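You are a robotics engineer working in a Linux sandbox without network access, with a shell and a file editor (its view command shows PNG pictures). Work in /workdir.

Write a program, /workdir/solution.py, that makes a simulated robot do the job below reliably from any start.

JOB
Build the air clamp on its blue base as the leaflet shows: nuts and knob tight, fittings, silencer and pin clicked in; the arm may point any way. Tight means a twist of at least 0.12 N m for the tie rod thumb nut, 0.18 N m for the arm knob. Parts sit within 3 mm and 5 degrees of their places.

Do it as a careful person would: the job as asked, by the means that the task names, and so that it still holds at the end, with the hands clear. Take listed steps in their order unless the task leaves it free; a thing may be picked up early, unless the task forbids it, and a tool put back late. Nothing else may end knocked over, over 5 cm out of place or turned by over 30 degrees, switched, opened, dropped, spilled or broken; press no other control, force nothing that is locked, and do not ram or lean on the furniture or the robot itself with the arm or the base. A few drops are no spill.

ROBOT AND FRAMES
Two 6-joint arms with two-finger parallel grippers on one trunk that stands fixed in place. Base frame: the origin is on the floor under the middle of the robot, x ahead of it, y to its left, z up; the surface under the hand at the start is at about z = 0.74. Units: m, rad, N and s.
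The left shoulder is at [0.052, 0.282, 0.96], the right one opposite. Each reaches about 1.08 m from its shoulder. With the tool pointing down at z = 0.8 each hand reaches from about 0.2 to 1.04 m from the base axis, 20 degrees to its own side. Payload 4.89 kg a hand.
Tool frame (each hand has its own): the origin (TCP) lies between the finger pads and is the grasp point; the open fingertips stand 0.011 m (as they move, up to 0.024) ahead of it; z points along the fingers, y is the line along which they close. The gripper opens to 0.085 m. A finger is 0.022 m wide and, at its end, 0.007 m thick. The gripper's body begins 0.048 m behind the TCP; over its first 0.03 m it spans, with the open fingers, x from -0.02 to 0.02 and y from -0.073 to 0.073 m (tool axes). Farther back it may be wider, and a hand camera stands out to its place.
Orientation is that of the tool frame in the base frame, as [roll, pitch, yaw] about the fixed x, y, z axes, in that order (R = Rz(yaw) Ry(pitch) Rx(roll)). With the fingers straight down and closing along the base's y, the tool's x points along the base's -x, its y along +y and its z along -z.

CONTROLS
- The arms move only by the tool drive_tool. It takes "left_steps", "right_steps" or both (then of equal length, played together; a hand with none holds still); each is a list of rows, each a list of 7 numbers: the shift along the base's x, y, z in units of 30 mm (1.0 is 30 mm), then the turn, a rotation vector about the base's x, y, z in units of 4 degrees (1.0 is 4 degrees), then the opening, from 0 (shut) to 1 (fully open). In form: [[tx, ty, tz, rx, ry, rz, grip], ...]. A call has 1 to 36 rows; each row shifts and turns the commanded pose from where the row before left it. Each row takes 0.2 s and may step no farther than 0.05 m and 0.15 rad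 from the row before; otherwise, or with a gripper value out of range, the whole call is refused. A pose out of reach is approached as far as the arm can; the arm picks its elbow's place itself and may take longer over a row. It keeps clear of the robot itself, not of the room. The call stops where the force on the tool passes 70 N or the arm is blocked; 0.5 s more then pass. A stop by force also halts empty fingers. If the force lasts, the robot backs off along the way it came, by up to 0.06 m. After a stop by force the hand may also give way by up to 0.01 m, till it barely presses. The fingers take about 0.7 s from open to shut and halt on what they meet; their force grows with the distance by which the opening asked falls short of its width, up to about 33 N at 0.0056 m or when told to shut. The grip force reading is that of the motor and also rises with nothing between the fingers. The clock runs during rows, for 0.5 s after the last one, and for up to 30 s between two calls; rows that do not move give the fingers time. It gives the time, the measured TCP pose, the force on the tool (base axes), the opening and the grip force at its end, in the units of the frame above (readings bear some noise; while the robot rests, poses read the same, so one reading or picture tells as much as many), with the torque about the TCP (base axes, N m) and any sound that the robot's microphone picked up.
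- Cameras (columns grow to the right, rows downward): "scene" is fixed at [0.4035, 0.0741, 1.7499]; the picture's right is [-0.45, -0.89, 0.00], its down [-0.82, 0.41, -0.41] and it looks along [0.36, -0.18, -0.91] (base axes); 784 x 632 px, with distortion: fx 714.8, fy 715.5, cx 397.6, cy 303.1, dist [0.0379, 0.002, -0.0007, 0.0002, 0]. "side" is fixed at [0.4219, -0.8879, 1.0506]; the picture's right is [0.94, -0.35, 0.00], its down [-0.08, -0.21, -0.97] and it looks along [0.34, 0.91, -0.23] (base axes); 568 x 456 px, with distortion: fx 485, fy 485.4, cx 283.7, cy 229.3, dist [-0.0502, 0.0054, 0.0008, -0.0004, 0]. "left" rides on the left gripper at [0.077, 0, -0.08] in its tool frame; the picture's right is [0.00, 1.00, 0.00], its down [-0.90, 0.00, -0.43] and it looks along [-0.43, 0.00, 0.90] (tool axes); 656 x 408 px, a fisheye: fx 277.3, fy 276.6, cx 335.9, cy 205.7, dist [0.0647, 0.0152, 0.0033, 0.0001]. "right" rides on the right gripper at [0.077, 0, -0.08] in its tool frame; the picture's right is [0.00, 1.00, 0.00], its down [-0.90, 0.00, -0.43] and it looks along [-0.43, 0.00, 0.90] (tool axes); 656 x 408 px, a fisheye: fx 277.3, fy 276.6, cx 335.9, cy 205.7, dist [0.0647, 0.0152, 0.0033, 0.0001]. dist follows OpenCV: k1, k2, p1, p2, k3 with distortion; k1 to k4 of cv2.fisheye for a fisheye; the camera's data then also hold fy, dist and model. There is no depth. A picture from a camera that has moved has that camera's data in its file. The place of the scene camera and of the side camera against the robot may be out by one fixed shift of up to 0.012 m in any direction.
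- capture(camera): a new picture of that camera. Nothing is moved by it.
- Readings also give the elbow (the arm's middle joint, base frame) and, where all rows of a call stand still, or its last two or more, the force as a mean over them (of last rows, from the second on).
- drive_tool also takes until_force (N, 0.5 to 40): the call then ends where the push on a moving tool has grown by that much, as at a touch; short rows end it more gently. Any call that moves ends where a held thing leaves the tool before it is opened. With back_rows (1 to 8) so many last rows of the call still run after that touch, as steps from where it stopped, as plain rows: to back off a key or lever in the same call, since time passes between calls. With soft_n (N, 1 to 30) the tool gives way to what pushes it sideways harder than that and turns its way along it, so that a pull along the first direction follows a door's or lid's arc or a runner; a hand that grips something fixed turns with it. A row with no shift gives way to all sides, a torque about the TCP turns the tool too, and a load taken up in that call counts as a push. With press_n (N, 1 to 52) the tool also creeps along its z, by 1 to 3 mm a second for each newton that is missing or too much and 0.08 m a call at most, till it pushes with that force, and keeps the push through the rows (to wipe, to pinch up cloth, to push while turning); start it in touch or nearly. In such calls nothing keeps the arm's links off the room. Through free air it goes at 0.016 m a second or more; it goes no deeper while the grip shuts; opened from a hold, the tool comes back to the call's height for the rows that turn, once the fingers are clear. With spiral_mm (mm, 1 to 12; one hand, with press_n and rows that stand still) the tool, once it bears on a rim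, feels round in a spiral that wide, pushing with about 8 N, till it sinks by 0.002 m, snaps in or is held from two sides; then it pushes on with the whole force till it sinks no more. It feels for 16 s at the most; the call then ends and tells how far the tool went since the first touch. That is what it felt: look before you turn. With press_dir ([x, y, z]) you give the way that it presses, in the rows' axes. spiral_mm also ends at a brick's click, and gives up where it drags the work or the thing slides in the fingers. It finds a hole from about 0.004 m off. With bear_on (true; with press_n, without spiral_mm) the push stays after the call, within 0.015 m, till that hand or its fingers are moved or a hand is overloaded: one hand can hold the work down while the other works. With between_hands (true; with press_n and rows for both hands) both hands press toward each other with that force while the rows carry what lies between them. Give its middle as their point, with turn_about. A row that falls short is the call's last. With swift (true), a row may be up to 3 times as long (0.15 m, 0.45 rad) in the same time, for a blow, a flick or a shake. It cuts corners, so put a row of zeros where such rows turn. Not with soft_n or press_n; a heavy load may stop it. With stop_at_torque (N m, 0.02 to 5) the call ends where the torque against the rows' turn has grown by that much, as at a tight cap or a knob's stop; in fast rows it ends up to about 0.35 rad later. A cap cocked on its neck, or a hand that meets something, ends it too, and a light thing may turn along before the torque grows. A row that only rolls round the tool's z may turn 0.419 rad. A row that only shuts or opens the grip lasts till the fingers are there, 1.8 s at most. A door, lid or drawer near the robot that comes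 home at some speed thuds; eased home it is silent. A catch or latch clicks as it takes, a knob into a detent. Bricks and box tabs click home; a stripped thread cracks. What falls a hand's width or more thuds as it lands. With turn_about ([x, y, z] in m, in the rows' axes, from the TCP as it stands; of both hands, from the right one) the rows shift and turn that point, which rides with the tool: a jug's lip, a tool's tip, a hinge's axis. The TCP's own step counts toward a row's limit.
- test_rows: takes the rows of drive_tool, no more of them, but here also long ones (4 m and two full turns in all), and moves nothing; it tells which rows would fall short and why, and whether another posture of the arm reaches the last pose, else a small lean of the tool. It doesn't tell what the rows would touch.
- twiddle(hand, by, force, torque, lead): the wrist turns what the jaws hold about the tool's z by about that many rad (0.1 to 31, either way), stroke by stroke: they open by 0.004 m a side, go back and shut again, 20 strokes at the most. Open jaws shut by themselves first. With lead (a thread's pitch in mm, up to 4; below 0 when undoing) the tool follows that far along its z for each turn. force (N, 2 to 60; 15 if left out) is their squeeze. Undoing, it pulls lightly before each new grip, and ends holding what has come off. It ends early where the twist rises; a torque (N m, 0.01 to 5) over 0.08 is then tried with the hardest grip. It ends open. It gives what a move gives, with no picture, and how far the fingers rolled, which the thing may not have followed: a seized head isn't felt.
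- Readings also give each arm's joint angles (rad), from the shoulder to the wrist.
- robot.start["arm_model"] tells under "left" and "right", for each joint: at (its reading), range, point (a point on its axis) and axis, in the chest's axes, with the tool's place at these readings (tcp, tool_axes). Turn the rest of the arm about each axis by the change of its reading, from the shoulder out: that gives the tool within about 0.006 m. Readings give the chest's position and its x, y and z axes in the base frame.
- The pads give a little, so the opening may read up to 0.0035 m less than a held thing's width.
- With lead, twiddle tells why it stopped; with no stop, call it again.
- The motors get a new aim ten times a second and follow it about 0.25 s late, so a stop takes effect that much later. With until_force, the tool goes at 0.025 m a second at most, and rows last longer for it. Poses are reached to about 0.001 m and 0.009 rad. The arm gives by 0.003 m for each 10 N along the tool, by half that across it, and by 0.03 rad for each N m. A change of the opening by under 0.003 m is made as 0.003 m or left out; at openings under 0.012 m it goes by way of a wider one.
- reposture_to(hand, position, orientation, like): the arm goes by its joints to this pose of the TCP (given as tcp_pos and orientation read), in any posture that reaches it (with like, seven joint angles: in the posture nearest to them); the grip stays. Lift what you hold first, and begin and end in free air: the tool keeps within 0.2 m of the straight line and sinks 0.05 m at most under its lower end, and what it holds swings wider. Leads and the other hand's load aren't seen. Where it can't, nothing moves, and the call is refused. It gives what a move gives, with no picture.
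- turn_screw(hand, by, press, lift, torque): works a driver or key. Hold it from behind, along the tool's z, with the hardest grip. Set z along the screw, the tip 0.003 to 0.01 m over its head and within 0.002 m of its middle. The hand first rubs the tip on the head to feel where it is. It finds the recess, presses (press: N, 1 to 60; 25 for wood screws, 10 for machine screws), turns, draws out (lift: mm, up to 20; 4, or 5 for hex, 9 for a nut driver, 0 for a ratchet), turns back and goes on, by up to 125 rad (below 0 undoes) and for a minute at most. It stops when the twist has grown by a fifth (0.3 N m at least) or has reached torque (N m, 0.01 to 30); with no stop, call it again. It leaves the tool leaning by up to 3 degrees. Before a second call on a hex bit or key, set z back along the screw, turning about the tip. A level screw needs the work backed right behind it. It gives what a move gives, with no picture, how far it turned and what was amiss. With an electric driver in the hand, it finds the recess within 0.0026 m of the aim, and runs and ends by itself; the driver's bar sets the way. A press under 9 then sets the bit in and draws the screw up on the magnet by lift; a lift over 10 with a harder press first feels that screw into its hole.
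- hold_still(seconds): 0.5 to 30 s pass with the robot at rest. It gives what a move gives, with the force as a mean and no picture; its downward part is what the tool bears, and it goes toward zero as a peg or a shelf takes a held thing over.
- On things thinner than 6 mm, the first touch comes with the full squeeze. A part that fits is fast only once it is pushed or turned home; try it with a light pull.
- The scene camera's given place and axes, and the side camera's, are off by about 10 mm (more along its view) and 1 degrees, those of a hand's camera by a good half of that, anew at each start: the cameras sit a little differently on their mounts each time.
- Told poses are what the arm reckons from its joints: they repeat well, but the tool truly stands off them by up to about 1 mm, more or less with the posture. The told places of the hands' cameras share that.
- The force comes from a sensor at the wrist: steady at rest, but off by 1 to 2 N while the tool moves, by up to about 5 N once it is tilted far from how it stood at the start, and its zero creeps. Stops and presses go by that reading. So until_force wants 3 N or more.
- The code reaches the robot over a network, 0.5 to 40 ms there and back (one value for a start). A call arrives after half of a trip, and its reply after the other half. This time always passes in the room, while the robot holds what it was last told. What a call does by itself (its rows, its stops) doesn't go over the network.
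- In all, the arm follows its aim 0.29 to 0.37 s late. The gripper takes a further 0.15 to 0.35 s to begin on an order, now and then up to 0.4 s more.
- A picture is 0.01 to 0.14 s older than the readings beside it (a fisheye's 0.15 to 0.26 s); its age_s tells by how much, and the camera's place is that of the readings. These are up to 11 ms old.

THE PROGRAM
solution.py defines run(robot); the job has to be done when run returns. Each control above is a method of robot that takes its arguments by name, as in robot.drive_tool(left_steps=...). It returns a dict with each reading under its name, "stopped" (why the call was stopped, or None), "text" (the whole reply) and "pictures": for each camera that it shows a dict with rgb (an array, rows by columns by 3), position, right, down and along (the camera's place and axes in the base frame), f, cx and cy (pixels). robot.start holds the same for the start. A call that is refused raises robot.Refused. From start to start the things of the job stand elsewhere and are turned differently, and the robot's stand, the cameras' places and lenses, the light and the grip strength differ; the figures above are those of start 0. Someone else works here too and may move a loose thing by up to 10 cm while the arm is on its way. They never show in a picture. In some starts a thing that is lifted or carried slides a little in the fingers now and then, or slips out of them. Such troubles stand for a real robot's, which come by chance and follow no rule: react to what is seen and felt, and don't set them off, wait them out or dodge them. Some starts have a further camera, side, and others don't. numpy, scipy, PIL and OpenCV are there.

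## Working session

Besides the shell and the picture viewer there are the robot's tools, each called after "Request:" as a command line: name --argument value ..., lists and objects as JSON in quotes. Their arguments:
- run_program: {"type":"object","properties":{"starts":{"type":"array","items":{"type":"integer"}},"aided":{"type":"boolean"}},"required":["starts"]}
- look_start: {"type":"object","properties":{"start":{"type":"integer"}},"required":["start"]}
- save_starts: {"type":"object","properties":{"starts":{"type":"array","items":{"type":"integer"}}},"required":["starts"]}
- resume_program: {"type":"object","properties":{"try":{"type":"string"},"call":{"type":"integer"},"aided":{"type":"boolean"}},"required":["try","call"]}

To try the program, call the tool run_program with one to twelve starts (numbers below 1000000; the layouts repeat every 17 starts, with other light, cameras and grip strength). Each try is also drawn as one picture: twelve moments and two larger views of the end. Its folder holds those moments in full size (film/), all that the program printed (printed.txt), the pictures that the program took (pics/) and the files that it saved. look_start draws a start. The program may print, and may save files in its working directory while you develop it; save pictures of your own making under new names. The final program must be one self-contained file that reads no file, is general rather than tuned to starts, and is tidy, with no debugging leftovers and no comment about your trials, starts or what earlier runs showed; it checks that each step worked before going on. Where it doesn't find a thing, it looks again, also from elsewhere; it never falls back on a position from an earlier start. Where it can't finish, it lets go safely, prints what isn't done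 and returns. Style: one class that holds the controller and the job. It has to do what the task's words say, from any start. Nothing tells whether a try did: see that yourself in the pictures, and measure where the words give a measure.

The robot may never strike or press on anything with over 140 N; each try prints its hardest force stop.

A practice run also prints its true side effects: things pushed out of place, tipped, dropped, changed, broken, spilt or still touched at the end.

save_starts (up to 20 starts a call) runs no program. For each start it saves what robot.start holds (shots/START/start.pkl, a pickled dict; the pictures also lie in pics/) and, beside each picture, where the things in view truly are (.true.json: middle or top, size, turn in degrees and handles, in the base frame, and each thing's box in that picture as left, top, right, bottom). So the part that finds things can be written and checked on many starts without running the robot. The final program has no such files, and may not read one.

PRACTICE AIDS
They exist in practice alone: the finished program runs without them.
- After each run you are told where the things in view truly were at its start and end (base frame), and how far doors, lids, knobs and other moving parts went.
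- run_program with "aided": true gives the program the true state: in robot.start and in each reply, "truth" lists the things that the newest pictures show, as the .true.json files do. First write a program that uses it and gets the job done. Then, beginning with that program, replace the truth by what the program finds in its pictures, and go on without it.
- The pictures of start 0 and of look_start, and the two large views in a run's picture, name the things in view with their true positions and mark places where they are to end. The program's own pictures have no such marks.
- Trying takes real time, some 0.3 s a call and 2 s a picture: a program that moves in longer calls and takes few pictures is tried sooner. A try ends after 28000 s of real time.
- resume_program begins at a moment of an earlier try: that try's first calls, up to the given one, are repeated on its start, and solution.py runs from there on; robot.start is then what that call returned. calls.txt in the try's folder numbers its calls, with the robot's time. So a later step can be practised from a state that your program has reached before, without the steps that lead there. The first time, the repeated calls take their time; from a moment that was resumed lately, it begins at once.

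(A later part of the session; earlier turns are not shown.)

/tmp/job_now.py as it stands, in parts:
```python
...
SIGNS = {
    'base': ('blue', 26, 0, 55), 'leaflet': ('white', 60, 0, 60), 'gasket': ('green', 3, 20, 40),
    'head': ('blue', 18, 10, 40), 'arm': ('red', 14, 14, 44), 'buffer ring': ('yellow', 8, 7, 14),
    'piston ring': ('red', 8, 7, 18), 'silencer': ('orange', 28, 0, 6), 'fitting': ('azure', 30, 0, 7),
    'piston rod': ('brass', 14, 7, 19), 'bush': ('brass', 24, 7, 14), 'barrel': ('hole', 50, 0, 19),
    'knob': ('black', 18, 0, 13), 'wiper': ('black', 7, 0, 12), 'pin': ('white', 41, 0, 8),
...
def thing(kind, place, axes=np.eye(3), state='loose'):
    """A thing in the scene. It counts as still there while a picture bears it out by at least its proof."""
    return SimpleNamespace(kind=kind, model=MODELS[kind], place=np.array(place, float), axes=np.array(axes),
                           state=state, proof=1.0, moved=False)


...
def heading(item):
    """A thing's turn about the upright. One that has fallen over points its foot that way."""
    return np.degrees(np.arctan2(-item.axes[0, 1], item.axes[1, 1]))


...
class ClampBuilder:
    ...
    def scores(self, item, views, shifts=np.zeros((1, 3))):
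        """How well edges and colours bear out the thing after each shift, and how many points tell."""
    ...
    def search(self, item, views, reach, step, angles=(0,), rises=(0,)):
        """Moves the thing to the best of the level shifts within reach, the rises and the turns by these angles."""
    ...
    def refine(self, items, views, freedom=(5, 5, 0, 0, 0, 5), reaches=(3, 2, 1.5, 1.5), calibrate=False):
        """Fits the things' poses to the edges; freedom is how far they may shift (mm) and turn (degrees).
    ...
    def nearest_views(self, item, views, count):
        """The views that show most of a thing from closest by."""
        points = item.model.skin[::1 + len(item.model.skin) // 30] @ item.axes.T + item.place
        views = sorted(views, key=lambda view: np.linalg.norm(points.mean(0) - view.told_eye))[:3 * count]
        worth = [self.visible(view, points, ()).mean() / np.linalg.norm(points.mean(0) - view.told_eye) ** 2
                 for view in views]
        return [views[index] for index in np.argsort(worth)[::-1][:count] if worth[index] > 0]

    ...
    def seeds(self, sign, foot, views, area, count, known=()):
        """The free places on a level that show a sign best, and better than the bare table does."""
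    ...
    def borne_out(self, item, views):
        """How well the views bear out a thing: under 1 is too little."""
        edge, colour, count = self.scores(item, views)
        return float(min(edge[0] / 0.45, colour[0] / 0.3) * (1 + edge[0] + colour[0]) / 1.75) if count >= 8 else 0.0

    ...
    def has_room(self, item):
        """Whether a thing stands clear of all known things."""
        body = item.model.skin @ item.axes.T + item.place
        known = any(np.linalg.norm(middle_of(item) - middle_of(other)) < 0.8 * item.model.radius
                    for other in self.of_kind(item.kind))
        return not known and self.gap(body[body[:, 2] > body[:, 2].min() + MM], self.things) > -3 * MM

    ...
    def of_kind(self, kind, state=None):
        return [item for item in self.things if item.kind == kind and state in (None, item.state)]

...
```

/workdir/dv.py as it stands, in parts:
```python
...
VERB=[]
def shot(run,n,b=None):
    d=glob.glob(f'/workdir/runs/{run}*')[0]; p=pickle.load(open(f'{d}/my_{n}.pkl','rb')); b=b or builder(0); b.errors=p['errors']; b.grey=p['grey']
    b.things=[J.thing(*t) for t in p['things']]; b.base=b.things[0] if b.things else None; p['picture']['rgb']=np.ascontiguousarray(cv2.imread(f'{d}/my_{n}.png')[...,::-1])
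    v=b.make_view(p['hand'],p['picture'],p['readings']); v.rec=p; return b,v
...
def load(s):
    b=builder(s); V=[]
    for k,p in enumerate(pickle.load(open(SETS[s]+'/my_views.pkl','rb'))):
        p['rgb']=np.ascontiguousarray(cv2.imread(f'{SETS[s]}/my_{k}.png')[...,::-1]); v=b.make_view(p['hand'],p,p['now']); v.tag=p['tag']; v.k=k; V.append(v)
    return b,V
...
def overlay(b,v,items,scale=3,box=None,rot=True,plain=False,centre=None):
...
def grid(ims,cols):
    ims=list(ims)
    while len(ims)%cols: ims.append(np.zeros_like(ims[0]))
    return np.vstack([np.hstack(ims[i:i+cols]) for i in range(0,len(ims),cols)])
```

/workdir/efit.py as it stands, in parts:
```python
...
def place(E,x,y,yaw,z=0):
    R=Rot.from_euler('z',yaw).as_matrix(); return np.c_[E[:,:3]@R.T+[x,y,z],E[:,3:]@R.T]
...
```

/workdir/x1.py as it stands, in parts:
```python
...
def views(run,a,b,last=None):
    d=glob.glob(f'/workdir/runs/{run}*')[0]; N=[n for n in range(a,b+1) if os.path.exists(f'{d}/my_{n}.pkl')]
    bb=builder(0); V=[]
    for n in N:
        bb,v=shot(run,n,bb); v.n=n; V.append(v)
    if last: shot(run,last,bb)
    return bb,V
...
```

```bash
cd /workdir && cat src/dev_tail.py mk.py x1.py x2.py lg.sh ed.py && ls runs | tail -15
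```

```text
# ======================================================================= development harness
import pickle as _pk, time as _tm, traceback as _tb, os as _os, resource as _rs
np.set_printoptions(precision=3, suppress=True, linewidth=400)


NAMES = {'nut': 'tie rod thumb nut', 'gasket': 'cylinder gasket', 'buffer ring': 'buffer ring', 'barrel': 'cylinder barrel', 'piston rod': 'piston rod', 'piston ring': 'piston ring',
         'head': 'cylinder head', 'bush': 'rod bush', 'wiper': 'rod wiper', 'arm': 'clamp arm', 'knob': 'arm knob', 'pin': 'pressure pin', 'fitting': 'air fitting', 'silencer': 'silencer'}


DROP_W = {'nut': 1.6, 'gasket': 4, 'buffer ring': 0.3, 'wiper': 0.3, 'piston ring': 0.3, 'barrel': 0.3}


class Spy:
    def __init__(s, robot, log, n=0):
        s.r, s.n, s.log, s.start, s.Refused, s.truth, s.t = robot, n, log, robot.start, robot.Refused, None, 0

    def __getattr__(s, name):
        f = getattr(s.r, name)

        def call(**kw):
            s.n += 1
            r = f(**kw)
            s.t = r.get('time', s.t)
            if name == 'capture':
                s.truth = r.get('truth')
            if r.get('stopped') and 'changed by as much' not in r['stopped'] or r.get('heard'):
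                s.log('CALL', name, (r.get('stopped') or '')[:120], r.get('heard'))
            return r
        return call


class Dev(ClampBuilder):
    def __init__(s, robot):
        s.file, s.t0 = open('log.txt', 'w'), _tm.time()
        super().__init__(Spy(robot, s.note))
        s.rng = np.random.default_rng(int(robot.start['pictures']['left']['rgb'].sum()) + SEED)
        if RESUME:
            state = _pk.load(open(RESUME, 'rb'))
            s.robot.n = state.pop('n')
            vars(s).update(state)
            for item in s.things + s.lost:
                item.model = MODELS[item.kind]
                item.proof, item.moved = getattr(item, 'proof', 1.0), False

    def prepare(s):
        if not RESUME:
            super().prepare()

    def note(s, *words):
        if words[0] == 'aim' and not VERBOSE:
            return
        if words[0] == 'route' and words[1] == 0:
            return
        text = ' '.join(f'{w:.2f}' if isinstance(w, float) else str(w).replace('\n', '') for w in words)
        print(f'[{s.robot.n} {s.robot.t:.0f}s r{_tm.time() - s.t0:.0f}]', text.replace('np.float64', '').replace('array', ''), file=s.file, flush=True)
        if words[0] in ('TROUBLE', 'fallen_'):
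            print(s.done, s.robot.n, text[:100])

    def mark(s):
        s.note('=== STEP', s.done, STEPS[s.done].kind, 'MB', _rs.getrusage(0).ru_maxrss // 1024)
        slim = lambda items: [SimpleNamespace(**{**vars(i), 'model': None}) for i in items]
        things = slim(s.things)
        _pk.dump(dict(n=s.robot.n, asked=s.asked, errors=s.errors, grey=s.grey, things=things, lost=slim(s.lost), base=things[0],
                      at_work=s.at_work, aims=s.aims, done=s.done), open(f'state{s.done}.pkl', 'wb'))
        if s.done == STOP_AT:
            raise SystemExit

    def look(s, hand):
        picture = s.robot.capture(camera=hand)['pictures'][hand]
        n = s.robot.n
        cv2.imwrite(f'my_{n}.png', picture['rgb'][..., ::-1])
        _pk.dump(dict(hand=hand, picture={k: v for k, v in picture.items() if k != 'rgb'}, truth=s.robot.truth, errors=s.errors, grey=s.grey,
                      readings={k: v for k, v in s.readings.items() if k.startswith(hand)}, done=s.done,
                      held=s.held and next(i for i, t in enumerate(s.things) if t is s.held.item),
                      things=[(t.kind, t.place, t.axes, t.state) for t in s.things]), open(f'my_{n}.pkl', 'wb'))
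        return s.make_view(hand, picture, s.readings)

    def insert(s, step, target, plan):
        s.drop_now = s.rng.random() < DROPS * (1 if len(s.tried) == 1 else 0.15) * DROP_W.get(step.kind, 1)
        return super().insert(step, target, plan)

    def follow(s, hand, stations, opening=None):
        if getattr(s, 'drop_now', False) and s.held:
            s.drop_now, poses = False, []
            for start, end in zip(stations, stations[1:]):
                poses += [drawn_in(hand, pose) for pose in between(start, end, 0.03, 7, eased=True)]
            k = int(s.rng.integers(3, max(4, min(16, len(poses) - 2))))
            s.note('FORCED DROP', s.held.item.kind, k, len(poses))
            s.drive(hand, poses[:k - 2])
            s.asked[hand] = s.held.width + 0.008
            s.drive(hand, poses[k - 2:k + 2], rest=1)
            s.set_fingers(hand, 0)
        super().follow(hand, stations, opening)

    def true_of(s, item):
        T = [t for t in s.robot.truth or [] if t['name'] == NAMES.get(item.kind)]
        if T:
            t = min(T, key=lambda t: np.linalg.norm(np.array(t['centre']) - item.place))
            return (np.r_[t['centre'][:2], t['foot_top_z'][0]] - item.place) * 1000, t.get('yaw'), t.get('tilt')

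    def lose(s, item):
        s.robot.capture(camera='scene')
        s.note('LOST', item.kind, item.place, [(t['centre'], t.get('yaw'), t.get('tilt')) for t in s.robot.truth or [] if t['name'] == NAMES.get(item.kind)])
        super().lose(item)

    def study(s, item, view):
        s.note('truth-est', s.true_of(item))



def run(robot):
    dev = Dev(robot)
    try:
        dev.build()
    except SystemExit:
        print('stopped at', STOP_AT)
    except Exception:
        print(_tb.format_exc()[-900:])
        dev.note(_tb.format_exc())
    print('calls', dev.robot.n, 'real', round(_tm.time() - dev.t0), 'cpu', round(_tm.process_time()))
import sys,glob,re,pickle
src=''.join(open(f).read() for f in sorted(glob.glob('/workdir/src/parts/*.py')))
a=dict(x.split('=') for x in sys.argv[1:] if '=' in x)
if 'final' in sys.argv:
    out=''.join(l for l in src.splitlines(True) if not re.match(r'\s*self\.(note|study|mark)\(',l))
else:
    res=a.get('resume') and '/workdir/runs/'+a['resume'].split(':')[0]+'/state'+a['resume'].split(':')[1]+'.pkl'
    if res: print('call',pickle.load(open(res,'rb'))['n'])
    out=src+f"\n\nRESUME = {res!r}\nSTOP_AT = {a.get('stop',99)}\nVERBOSE = {a.get('v',0)}\nDROPS = {a.get('drops',0)}\nSEED = {a.get('seed',0)}\n"+open('/workdir/src/dev_tail.py').read()
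compile(out,'s','exec'); open('/workdir/solution.py','w').write(out); print(len(out.splitlines()),'lines')
from dv import *
import os
def views(run,a,b,last=None):
    d=glob.glob(f'/workdir/runs/{run}*')[0]; N=[n for n in range(a,b+1) if os.path.exists(f'{d}/my_{n}.pkl')]
    bb=builder(0); V=[]
    for n in N:
        bb,v=shot(run,n,bb); v.n=n; V.append(v)
    if last: shot(run,last,bb)
    return bb,V
if __name__=='__main__':
    VERB.append(1)
    b,V=views('035_start15',0,68,103 if os.path.exists('runs/035_start15/my_103.pkl') else 104)
    print(len(V),[t.kind for t in b.things])
    print(b.seeds(J.SIGNS['arm'],J.TABLE,V,J.WORK_AREA,7))
    b.find('arm',V)
    it=J.thing('arm',[.638,-.194,.74],J.turn(-105)); near=b.nearest_views(it,V,5)
    for k in (0,180):
        it=J.thing('arm',[.638,-.194,.74],J.turn(-105+k)); b.refine([it],near); print(b.borne_out(it,near),b.scores(it,near),it.place)
    cv2.imwrite('v/a.png',grid([overlay(b,v,[it],2,(400,300)) for v in near],3))
from dv import *
def state(run,k):
    d=glob.glob(f'/workdir/runs/{run}*')[0]; b=builder(0); st=pickle.load(open(f'{d}/state{k}.pkl','rb')); vars(b).update(st)
    for t in b.things+b.lost: t.model=J.MODELS[t.kind]; t.moved=False
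    return b
if __name__=='__main__':
    b=state('032_start8',14); arm=b.of_kind('arm')[0]; print(arm.place,J.heading(arm))
    for t in b.things:
        if t is not arm and np.linalg.norm(t.place[:2]-arm.place[:2])<.2: print(t.kind,t.place*1000,J.heading(t))
    for hand in J.SIDE:
      for hold in J.GRIPS['arm']:
        for tilt in (0,20,-20):
            for c,p in b.grip_poses(hand,arm,hold,tilt,.015): print(hand,hold.yaw,tilt,p,b.clearance(hand,p,hold.width+.013,b.obstacles())*1000)
    print(b.plan(arm))
# usage: lg.sh run from to [filter-out regex]
awk -F'[][ ]' -v a=$2 -v b=$3 '$2>=a && $2<=b' runs/$1/log.txt | grep -v "] aim\|${4:-zzzz}" | sed -e "s/'hold': namespace([^)]*), //; s/ r[0-9]*\]/]/; s/  */ /g; s/'cost': (\([0-9.]\{3\}\)[0-9]*)/\1/" | cut -c1-${W:-170}
def sub(p,*pairs):
    p='/workdir/src/parts/'+p if '/' not in p else p; s=open(p).read()
    for a,b in zip(pairs[::2],pairs[1::2]):
        assert s.count(a)==1,(s.count(a),a)
        s=s.replace(a,b)
    open(p,'w').write(s)
def swap(p,start,end,new):
    p='/workdir/src/parts/'+p if '/' not in p else p; s=open(p).read()
    assert s.count(start)==1,(s.count(start),start)
    i=s.index(start); j=s.index(end,i+len(start)) if end else len(s)
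    open(p,'w').write(s[:i]+new+s[j:])
040_start51
040_start52
040_start53
041_start54
041_start55
041_start56
041_start57
041_start58
041_start59
041_start60
041_start61
041_start62
041_start63
041_start64
041_start65
```

```bash
cd /workdir && cat dv.py && echo ---- && W=260 ./lg.sh 041_start62 0 400 | head -60; echo; W=220 ./lg.sh 041_start56 0 400 | head -70
```

```text
import numpy as np, cv2, pickle, glob, sys, time, types, importlib.util
np.set_printoptions(precision=2, suppress=True, linewidth=200)
def source(): return ''.join(open(f).read() for f in sorted(glob.glob('/workdir/src/parts/*.py')))
open('/tmp/job_now.py','w').write(source())
sp=importlib.util.spec_from_file_location('job','/tmp/job_now.py'); J=importlib.util.module_from_spec(sp); sp.loader.exec_module(J)
from t1 import truth
SETS={0:'runs/027_start0',**{i:f'runs/028_start{i}' for i in (1,2,3,4,5,6,10,14)}}
NAMES={'tie rod thumb nut':'nut','cylinder gasket':'gasket','buffer ring':'buffer ring','cylinder barrel':'barrel','piston rod':'piston rod','piston ring':'piston ring','cylinder head':'head','rod bush':'bush','rod wiper':'wiper','clamp arm':'arm','arm knob':'knob'}
J.ClampBuilder.note=lambda s,*w: VERB and print(*w)
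VERB=[]
def shot(run,n,b=None):
    d=glob.glob(f'/workdir/runs/{run}*')[0]; p=pickle.load(open(f'{d}/my_{n}.pkl','rb')); b=b or builder(0); b.errors=p['errors']; b.grey=p['grey']
    b.things=[J.thing(*t) for t in p['things']]; b.base=b.things[0] if b.things else None; p['picture']['rgb']=np.ascontiguousarray(cv2.imread(f'{d}/my_{n}.png')[...,::-1])
    v=b.make_view(p['hand'],p['picture'],p['readings']); v.rec=p; return b,v
def builder(s=0):
    return J.ClampBuilder(types.SimpleNamespace(start=pickle.load(open(f'shots/{s%17}/start.pkl','rb'))))
def load(s):
    b=builder(s); V=[]
    for k,p in enumerate(pickle.load(open(SETS[s]+'/my_views.pkl','rb'))):
        p['rgb']=np.ascontiguousarray(cv2.imread(f'{SETS[s]}/my_{k}.png')[...,::-1]); v=b.make_view(p['hand'],p,p['now']); v.tag=p['tag']; v.k=k; V.append(v)
    return b,V
def true_thing(t):
    k=NAMES[t['name']]; yaw=t['yaw']-(90 if k in('gasket','barrel','head') else 0); R=J.turn(yaw)
    p=np.r_[t['centre'][:2],t['foot_top_z'][0]]
    return J.thing(k,p,R)
def overlay(b,v,items,scale=3,box=None,rot=True,plain=False,centre=None):
    im=cv2.resize(np.clip((v.lens['rgb']*128./v.grey)[...,::-1],0,255).astype(np.uint8),None,fx=scale,fy=scale,interpolation=cv2.INTER_CUBIC); U=[]
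    for it in items:
        P,u,n=b.seen_edges(v,it); U.append(u)
        if not plain:
            for q in (u+.5)*scale-.5: cv2.circle(im,(int(q[0]*16),int(q[1]*16)),14,(255,0,255),-1,cv2.LINE_AA,4)
    if box:
        it=items[0]; c=b.project(v,it.place+it.axes[:,2]*it.model.height/2 if centre is None else centre)*scale
        x=int(np.clip(c[0]-box[0]/2,0,im.shape[1]-box[0])); y=int(np.clip(c[1]-box[1]/2,0,im.shape[0]-box[1])); im=im[y:y+box[1],x:x+box[0]]
    return np.ascontiguousarray(im[::-1,::-1] if rot else im)
def grid(ims,cols):
    ims=list(ims)
    while len(ims)%cols: ims.append(np.zeros_like(ims[0]))
    return np.vstack([np.hstack(ims[i:i+cols]) for i in range(0,len(ims),cols)])
----
[68 132s] base [863.405 -60.505 740. ] -0.09 2.79
[68 132s] leaflet 2.03 [ 1.058 -0.084 0.74 ]
[68 132s] find gasket [2.9, 2.84, 2.7, 2.27, 0.69, 0.68, 0.63, 0.46]
[68 132s] find silencer [1.53, 0.27, 0.25, 0.2, 0.16]
[68 132s] find fitting [1.29, 1.19, 0.15, 0.15, 0.14, 0.1, 0.1, 0.03]
[68 132s] find head [2.76, 0.06]
[68 132s] find arm [2.5, 1.79, 0.19, 0.15, 0.08]
[68 132s] find buffer ring [2.86, 2.73, 0.4, 0.26]
[68 132s] find piston ring [2.79]
[68 132s] find piston rod [1.9, 0.34]
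[68 132s] find bush [2.69, 0.75, 0.36]
[68 132s] find barrel [2.22, 0.38, 0.22, 0.13, -0.01]
[68 132s] find knob [2.78, 1.2, 0.9, 0.76, 0.37]
[68 132s] find wiper [2.35, 0.91, 0.84, 0.51, 0.36]
[68 132s] find pin [1.66, 0.42, 0.11, 0.07, 0.03]
[68 132s] find nut [2.2, 1.95, 1.76, 1.02, 0.97, 0.76, 0.67, 0.64, 0.38, 0.33, 0.3, 0.29, 0.18, 0.16]
[68 132s] stock {'nut': 1} {'left': ([[ 0.003, 0.004, 0. ], [ 0.002, -0. , 0.005], [-0. , 0. , 0. ]]), 'right': ([[-0.006, -0.002, 0.006], [-0.007, -0. , 0.011], [ 0. , -0. , 0.001]])}
[101 218s] find nut [1.29, 0.31, 0.07, -0.11, -0.14]
[101 218s] stock {'nut': 1} {'left': ([[ 0.003, 0.004, -0. ], [ 0.002, -0.001, 0.006], [-0. , -0. , 0. ]]), 'right': ([[-0.006, -0.002, 0.006], [-0.006, -0.001, 0.01 ], [ 0. , 0. , 0.001]])}
[107 238s] fallen nut []
[141 312s] fallen nut []
[175 395s] fallen nut []
[175 395s] TROUBLE the nut was not found
[183 433s] fallen nut []
[217 508s] fallen nut []
[251 590s] fallen nut [((0.54), ([1046., 546., 751.]), 1)]
[258 631s] fallen nut []
[258 631s] TROUBLE the nut was not found
[266 654s] fallen nut []
[299 725s] fallen nut []
[333 806s] fallen nut [((0.41), ([1047., 546., 751.]), 0)]
[340 845s] fallen nut []
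[340 845s] TROUBLE the nut was not found
[348 869s] fallen nut [((0.79), ([ 768., -235., 748.]), 90)]
[355 902s] fallen nut []
[389 966s] fallen nut []

[68 130s] base [ 864.779 -160.542 740. ] -0.10 2.78
[68 130s] leaflet 1.90 [ 1.061 -0.24 0.74 ]
[68 130s] find gasket [2.98, 2.97, 2.95, 2.9, 1.46, 0.7, 0.61, 0.5]
[68 130s] find silencer [1.71, 0.49, 0.2, 0.2, 0.19]
[68 130s] find fitting [1.33, 1.23, 0.21, 0.1, 0.09, 0.08, 0.07, 0.04]
[68 130s] find head [2.92, 0.06]
[68 130s] find arm [2.59, 1.85, 0.15, 0.14, 0.08]
[68 130s] find buffer ring [2.89, 2.71, 0.35, 0.17, -0.15]
[68 130s] find piston ring [2.75, 0.1]
[68 130s] find piston rod [1.91, 0.27]
[68 130s] find bush [2.34, 0.19]
[68 130s] find barrel [2.0, 0.12, 0.11, 0.04, 0.01]
[68 130s] find knob [2.6, 0.98, 0.92, 0.73, 0.69]
[68 130s] find wiper [2.58, 1.05, 1.02, 0.49, 0.2]
[68 130s] find pin [1.76, 0.16, 0.06, 0.03, 0.01]
[68 130s] find nut [2.51, 2.26, 2.25, 1.72, 0.98, 0.91, 0.56, 0.56, 0.54, 0.44, 0.39, 0.38, 0.34, 0.0]
[68 130s] stock {} {'left': ([[ 0.003, 0. , 0.003], [-0.002, 0.004, -0.006], [ 0. , -0. , 0. ]]), 'right': ([[-0.006, -0. , 0.007], [ 0.003, 0.006, -0.005], [-0. , 0. , -0.001]])}
[68 130s] === STEP 0 buffer ring MB 333
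[68 130s] plan buffer ring [0.638 0.265 0.74 ] 0.68 right take [ 0.638 0.265 0.765 44.992 0. ] put [ 0.865 -0.16 0.791 74.943 0. ] 0 aside 0.00
[71 171s] confirm buffer ring 3.04 [-0.188 0.155 0. ] -0.01
[74 176s] gripped buffer ring 28.00 27.80
[75 176s] truth-est (([-1.274, -0.474, -0. ]), -45.0, 0)
[75 176s] slide buffer ring -0.19 2.02
[78 186s] truth-est (([-0.166, -0.309, 0.099]), -15.0, 0)
[78 186s] slide buffer ring -0.36 2.56
[80 192s] touch buffer ring [-0.021 0.396 4.501] [0.1, -0.3, -0.2] 0
[81 198s] CALL drive_tool stopped in row 8 (right hand): it sank and bears again, or is held from two sides; the commanded pose is now the measure None
[81 198s] press 4 {'spiral_mm': 2} 0.70 None True
[82 199s] spiral buffer ring [-0.815 0.497 -0.196] [0.9, 0.8, 0.2]
[85 202s] follow base 1 [-0.211 0.29 -0. ] -0.02 2.94
[85 202s] === STEP 1 gasket MB 333
[85 202s] plan gasket [0.816 0.145 0.754] 2.96 right take [ 0.816 0.145 0.771 89.898 14. ] put [ 0.865 -0.16 0.783 89.943 14. ] 39.90 aside 0.00
[87 208s] confirm gasket 3.08 [-0.379 0.231 -0. ] -0.21
[90 213s] gripped gasket 54.00 54.00
[91 213s] truth-est (([-0.83 , -0.093, 0. ]), -90.0, 0)
[91 213s] slide gasket -0.33 3.27
[94 221s] truth-est (([ 0.069, 0.507, -0.2 ]), -90.0, 0)
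[94 221s] slide gasket -0.46 2.52
[96 223s] touch gasket [ 0.424 0.18 85.6 ] [-0.3, -0.3, 0.5] 39.90
[97 232s] press 4 {'spiral_mm': 2} -0.80 None False
[98 233s] spiral gasket [-0.156 -0.02 24.2 ] [0.7, -0.6, -0.1]
[102 237s] follow base 1 [-0.363 0.315 -0. ] 0.01 1.81
[102 237s] truth-est (([-0.787, -0.513, -0. ]), -90.0, 0)
[102 237s] seated gasket -1.50 4.26
[102 237s] === STEP 2 barrel MB 333
[102 237s] plan gasket [0.902 0.144 0.754] 0.57 left take [ 0.902 0.144 0.769 -89.965 0. ] put None 0 aside 0.00
[105 249s] confirm gasket 3.09 [-0.318 -0.382 -0. ] 0.06
[108 254s] gripped gasket 54.00 54.00
[109 254s] truth-est (([-0.516, 0.594, 0.001]), -90.0, 0)
[109 254s] slide gasket -0.66 2.88
[110 256s] set down gasket [ 0.67 0.125 0.754 -90.057 0. ] [0. 0. 1.] 0
[114 265s] TROUBLE no barrel can be taken
[116 268s] TROUBLE no barrel can be taken
[125 291s] follow base 3 [-0.041 0.095 0. ] -0.09 2.92
[125 291s] TROUBLE no barrel can be taken
[133 308s] follow base 3 [ 0.019 0.016 -0. ] -0.10 2.95
[133 308s] TROUBLE no barrel can be taken
[141 325s] follow base 3 [-0.098 0.112 -0. ] -0.06 2.96
[141 325s] TROUBLE no barrel can be taken
[149 342s] follow base 3 [0.013 0.236 0. ] -0.05 2.95
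[149 342s] TROUBLE no barrel can be taken
[157 358s] follow base 3 [-0.083 0.087 0. ] -0.11 2.96
[157 358s] TROUBLE no barrel can be taken
```

```bash
cd /workdir && cat > a1.py <<'E'
from x1 import *
VERB.append(1)
b,V=views('041_start62',0,68,101 if os.path.exists('runs/041_start62/my_101.pkl') else 100)
print(len(V),[(t.kind,(t.place*1000).round()) for t in b.things if t.kind in('nut','leaflet')])
for t in b.things: print(t.kind,(t.place*1000).round(),round(J.heading(t)))
nuts=[(0.898,-0.323),(0.627,-0.379),(0.803,-0.48),(0.677,-0.298)]
b.things=[t for t in b.things if t.kind!='nut']
for n in nuts:
    it=J.thing('nut',[*n,.74]); near=b.nearest_views(it,V,5); b.search(it,near,.002,.001); b.refine([it],near,reaches=(2,1.5)); print(n,b.borne_out(it,near),b.scores(it,near),it.place,b.has_room(it))
S=b.seeds(J.SIGNS['nut'],J.TABLE,V,J.WORK_AREA,200)
for n in nuts: print(n,[(i,(s*1000).round()) for i,s in enumerate(S) if np.linalg.norm(s[:2]-n)<.015])
E
python a1.py
```

```text
32 [('leaflet', array([1058.,  -84.,  740.])), ('nut', array([ 626., -379.,  740.])), ('nut', array([ 803., -480.,  740.])), ('nut', array([ 676., -298.,  740.]))]
base [863. -60. 740.] 0
leaflet [1058.  -84.  740.] -1
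gasket [815. 244. 754.] 0
gasket [903. 241. 754.] -1
gasket rack [859. 243. 740.] -2
silencer [ 723. -390.  761.] -2
fitting [ 723. -310.  761.] 0
fitting [ 723. -350.  761.] 0
fitting rack [ 723. -330.  740.] -90
head [ 664. -102.  740.] 55
arm [725. 219. 740.] 105
buffer ring [890.  64. 740.] 0
buffer ring [766. 336. 740.] 0
piston ring [688. -11. 740.] 0
piston rod [984.  96. 740.] 0
bush [ 951. -234.  740.] 0
barrel [770. 115. 740.] -91
knob [ 847. -207.  740.] 0
wiper [741.  58. 740.] 0
pin [ 764. -231.  740.] 0
nut [ 626. -379.  740.] 0
nut [ 803. -480.  740.] 0
nut [ 676. -298.  740.] 0
(0.898, -0.323) 2.2263238598428265 (array([0.738]), array([0.636]), 267) [ 0.897 -0.323  0.74 ] True
(0.627, -0.379) 2.372780059415691 (array([0.77]), array([0.657]), 243) [ 0.626 -0.379  0.74 ] True
(0.803, -0.48) 2.0050104784422635 (array([0.657]), array([0.747]), 264) [ 0.803 -0.48   0.74 ] True
(0.677, -0.298) 1.8484005811240642 (array([0.641]), array([0.632]), 264) [ 0.676 -0.298  0.74 ] True
(0.898, -0.323) [(191, array([ 896., -328.,  740.]))]
(0.627, -0.379) [(31, array([ 626., -378.,  740.]))]
(0.803, -0.48) [(21, array([ 802., -480.,  740.]))]
(0.677, -0.298) [(9, array([ 676., -298.,  740.]))]
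```

```bash
cd /workdir && cat >> a1.py <<'E'
it=J.thing('nut',[.897,-.323,.74]); near=b.nearest_views(it,V,6)
cv2.imwrite('v/a.png',grid([overlay(b,v,[it],3,(330,330),plain=True) for v in near],3))
for sign in [('olive',11,0,8),('olive',22,3,8),('olive',16,0,7),('hole',22,0,3)]:
    S=b.seeds(sign,J.TABLE,V,J.WORK_AREA,200)
    print(sign,[[(i,(s[:2]*1000-np.array(n)*1000).round()) for i,s in enumerate(S) if np.linalg.norm(s[:2]-n)<.015] for n in nuts])
E
python a1.py | tail -4; cat z8.py
```

```text
('olive', 11, 0, 8) [[(4, array([0., 1.]))], [(2, array([-1.,  1.]))], [(1, array([-3., -0.]))], [(0, array([-1., -2.]))]]
('olive', 22, 3, 8) [[(3, array([0., 1.]))], [(2, array([1., 1.]))], [(1, array([-1., -0.]))], [(0, array([-1., -0.]))]]
('olive', 16, 0, 7) [[(7, array([ 4., -7.])), (8, array([0., 9.]))], [(4, array([ 1., -1.])), (5, array([ 3., -9.]))], [(1, array([ 5., -0.])), (3, array([-7., -2.]))], [(0, array([-1., -2.]))]]
('hole', 22, 0, 3) [[(191, array([-2., -5.]))], [(31, array([-1.,  1.]))], [(21, array([-1., -0.]))], [(9, array([-1., -0.]))]]
"""survey regression: worths of nuts and fittings"""
from z2 import *
import os
for d in sorted(glob.glob('runs/03[89]_start*'))[int(sys.argv[1])::2]:
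    run=os.path.basename(d); N=sorted(int(f.split('_')[-1][:-4]) for f in glob.glob(d+'/my_*.pkl'))
    k=next(n for n in N if len(pickle.load(open(f'{d}/my_{n}.pkl','rb'))['things'])>5)
    b,V=x1.views(run,0,k-1); shot(run,k,b); out=[]; b.note=lambda *w: out.append(w[2][:6]); old=b.things
    for kind,n in (('fitting',2),('nut',4)):
        was=b.of_kind(kind); b.things=[t for t in old if t.kind!=kind and not(kind=='fitting' and t.kind in('fitting rack','nut'))]; b.find(kind,V[:32],n)
        out.append([round(min(np.linalg.norm(t.place-w.place) for w in was)*1000,1) for t in b.of_kind(kind)]); b.things=old
    print(run[2:],str(out).replace('np.float64',''),flush=True)
```

View /workdir/v/a.png

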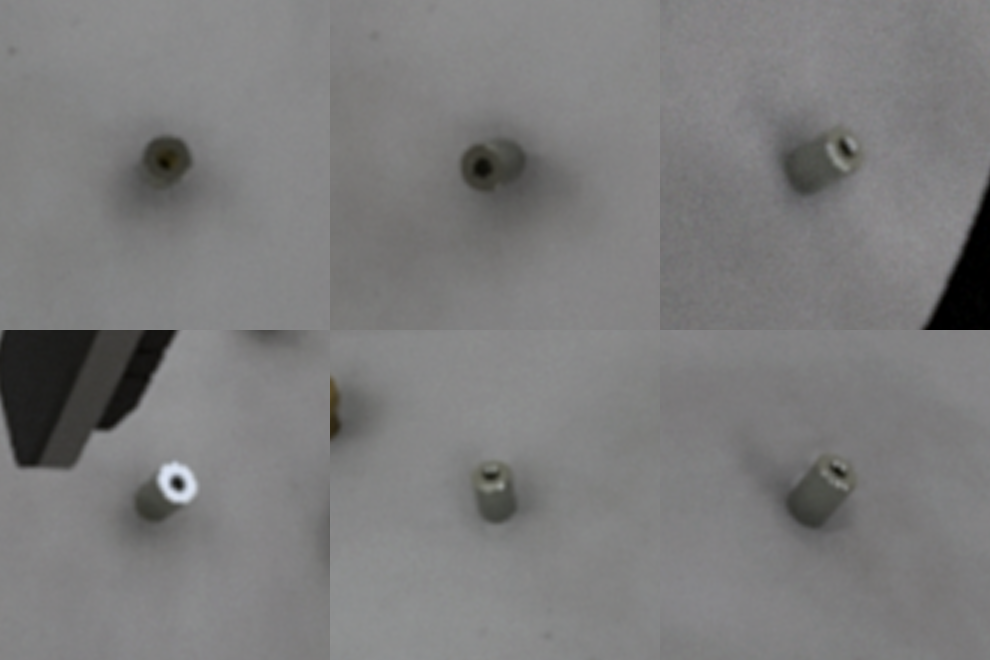

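```bash
cd /workdir && cat > a2.py <<'E'
from x1 import *
import os
for d in sorted(glob.glob('runs/03[789]_start*')+glob.glob('runs/04[01]_start*'))[int(sys.argv[1])::2]:
    run=os.path.basename(d); N=sorted(int(f.split('_')[-1][:-4]) for f in glob.glob(d+'/my_*.pkl'))
    k=next(n for n in N if len(pickle.load(open(f'{d}/my_{n}.pkl','rb'))['things'])>5)
    b,V=views(run,0,k-1); shot(run,k,b); V=V[:32]
    nuts=[t.place[:2] for t in b.of_kind('nut')]; b.things=[t for t in b.things if t.kind!='nut']
    out=[]
    for sign,known in [(('olive',22,3,8),()),(('olive',22,3,8),b.things),(('olive',11,0,8),b.things),(('hole',22,0,3),())]:
        S=b.seeds(sign,J.TABLE,V,J.WORK_AREA,200,known)
        out.append(sorted(next((i for i,s in enumerate(S) if np.linalg.norm(s[:2]-n)<.005),999) for n in nuts))
    print(run[2:],out,flush=True)
E
(python a2.py 0 > /tmp/o0 & python a2.py 1 > /tmp/o1; wait); sort /tmp/o0 /tmp/o1
```

```text
0_start42 [[0, 1, 2, 3], [0, 1, 2, 3], [0, 2, 6, 999], [8, 9, 11, 35]]
0_start43 [[0, 1, 2, 3], [0, 1, 2, 3], [0, 1, 2, 3], [7, 14, 35, 56]]
0_start44 [[0, 1, 2, 3], [0, 1, 2, 3], [0, 1, 2, 3], [36, 62, 63, 83]]
0_start45 [[0, 1, 2, 3], [0, 1, 2, 3], [0, 1, 2, 3], [8, 9, 24, 47]]
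0_start46 [[0, 1, 2, 3], [0, 1, 2, 3], [0, 1, 2, 3], [17, 18, 37, 38]]
0_start47 [[0, 1, 2, 3], [0, 1, 2, 3], [0, 1, 2, 3], [9, 15, 17, 24]]
0_start48 [[0, 1, 2, 3], [0, 1, 2, 3], [0, 1, 2, 3], [8, 9, 11, 14]]
0_start49 [[0, 1, 2, 3], [0, 1, 2, 3], [0, 1, 2, 999], [7, 8, 17, 22]]
0_start50 [[0, 1, 2, 3], [0, 1, 2, 3], [0, 1, 2, 3], [17, 22, 27, 29]]
0_start51 [[0, 1, 2, 3], [0, 1, 2, 3], [0, 1, 2, 3], [5, 12, 15, 91]]
0_start52 [[0, 1, 4], [0, 1, 4], [1, 2, 5], [8, 36, 65]]
0_start53 [[0, 1, 2, 3], [0, 1, 2, 3], [0, 1, 2, 3], [13, 16, 58, 68]]
1_start54 [[0, 1, 2, 4], [0, 1, 2, 4], [0, 1, 2, 4], [11, 14, 23, 28]]
1_start55 [[0, 1, 2, 3], [0, 1, 2, 3], [0, 1, 2, 3], [11, 16, 23, 32]]
1_start56 [[0, 1, 2, 3], [0, 1, 2, 3], [0, 1, 2, 3], [1, 4, 17, 18]]
1_start57 [[0, 1, 2, 3], [0, 1, 2, 3], [0, 1, 2, 4], [6, 32, 50, 60]]
1_start58 [[0, 1, 2, 3], [0, 1, 2, 3], [0, 1, 2, 3], [9, 14, 16, 20]]
1_start59 [[0, 1, 2, 3], [0, 1, 2, 3], [1, 2, 5, 999], [14, 17, 21, 45]]
1_start60 [[0, 1, 2, 3], [0, 1, 2, 3], [0, 2, 3, 999], [10, 11, 15, 22]]
1_start61 [[0, 1, 2, 3], [0, 1, 2, 3], [0, 1, 2, 3], [9, 18, 24, 29]]
1_start62 [[0, 1, 2], [0, 1, 2], [0, 1, 2], [9, 21, 31]]
1_start63 [[0, 1, 2, 3], [0, 1, 2, 3], [0, 1, 2, 3], [1, 4, 5, 8]]
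1_start64 [[0, 1, 2, 3], [0, 1, 2, 3], [0, 1, 2, 3], [12, 16, 18, 28]]
1_start65 [[0, 1, 2, 3], [0, 1, 2, 3], [0, 1, 2, 3], [6, 10, 14, 16]]
7_start10 [[0, 1, 2, 3], [0, 1, 2, 3], [0, 1, 3, 999], [7, 8, 13, 16]]
7_start11 [[0, 1, 2, 3], [0, 1, 2, 3], [0, 1, 2, 3], [9, 17, 18, 22]]
7_start12 [[0, 1, 2, 3], [0, 1, 2, 3], [0, 1, 2, 4], [8, 12, 18, 22]]
7_start14 [[0, 1, 2, 3], [0, 1, 2, 3], [0, 1, 2, 3], [5, 7, 11, 18]]
7_start17 [[0, 1, 2, 4], [0, 1, 2, 4], [0, 1, 3, 999], [7, 9, 15, 54]]
7_start18 [[0, 1, 2, 3], [0, 1, 2, 3], [0, 1, 2, 3], [10, 14, 26, 44]]
7_start19 [[0, 1, 2, 3], [0, 1, 2, 3], [0, 1, 2, 999], [16, 19, 28, 45]]
7_start20 [[0, 1, 2, 3], [0, 1, 2, 3], [0, 1, 2, 3], [10, 13, 17, 37]]
8_start11 [[0, 1, 2, 3], [0, 1, 2, 3], [0, 1, 2, 3], [8, 10, 13, 14]]
8_start21 [[0, 1, 2, 3], [0, 1, 2, 3], [0, 1, 2, 3], [8, 10, 19, 26]]
8_start22 [[0, 1, 2, 3], [0, 1, 2, 3], [0, 1, 2, 3], [19, 22, 27, 33]]
8_start23 [[0, 1, 2, 3], [0, 1, 2, 3], [1, 2, 3, 999], [6, 13, 17, 23]]
8_start24 [[0, 1, 2, 3], [0, 1, 2, 3], [0, 1, 2, 3], [4, 6, 7, 21]]
8_start25 [[0, 1, 2, 4], [0, 1, 2, 4], [1, 2, 3, 999], [31, 37, 41, 60]]
8_start26 [[0, 1, 2, 4], [0, 1, 2, 4], [1, 4, 999, 999], [11, 17, 18, 35]]
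8_start27 [[0, 1, 2, 3], [0, 1, 2, 3], [0, 1, 3, 999], [8, 9, 12, 30]]
8_start28 [[0, 1, 2, 3], [0, 1, 2, 3], [0, 1, 2, 3], [8, 18, 26, 31]]
8_start29 [[0, 1, 2, 3], [0, 1, 2, 3], [0, 1, 2, 3], [8, 11, 14, 16]]
8_start30 [[0, 1, 2, 4], [0, 1, 2, 4], [0, 1, 2, 3], [10, 12, 13, 29]]
8_start31 [[0, 1, 2, 3], [0, 1, 2, 3], [0, 1, 2, 3], [35, 37, 38, 46]]
9_start32 [[0, 1, 2, 3], [0, 1, 2, 3], [0, 1, 2, 3], [7, 8, 11, 16]]
9_start33 [[0, 1, 2, 3], [0, 1, 2, 3], [0, 1, 2, 3], [3, 7, 20, 29]]
9_start34 [[0, 1, 2, 3], [0, 1, 2, 3], [0, 1, 2, 3], [9, 14, 17, 22]]
9_start35 [[0, 1, 2, 3], [0, 1, 2, 3], [2, 3, 7, 999], [19, 35, 45, 56]]
9_start36 [[0, 1, 2, 3], [0, 1, 2, 3], [0, 1, 2, 3], [20, 23, 28, 30]]
9_start37 [[0, 1, 2, 3], [0, 1, 2, 3], [0, 1, 2, 999], [5, 8, 16, 34]]
9_start38 [[0, 1, 2, 3], [0, 1, 2, 3], [0, 1, 2, 999], [15, 22, 40, 49]]
9_start39 [[0, 1, 2, 3], [0, 1, 2, 3], [1, 2, 3, 999], [19, 21, 23, 34]]
9_start40 [[0, 1, 2, 3], [0, 1, 2, 3], [1, 2, 3, 999], [20, 26, 27, 32]]
9_start41 [[0, 1, 2, 3], [0, 1, 2, 3], [0, 1, 2, 3], [6, 19, 27, 31]]
```

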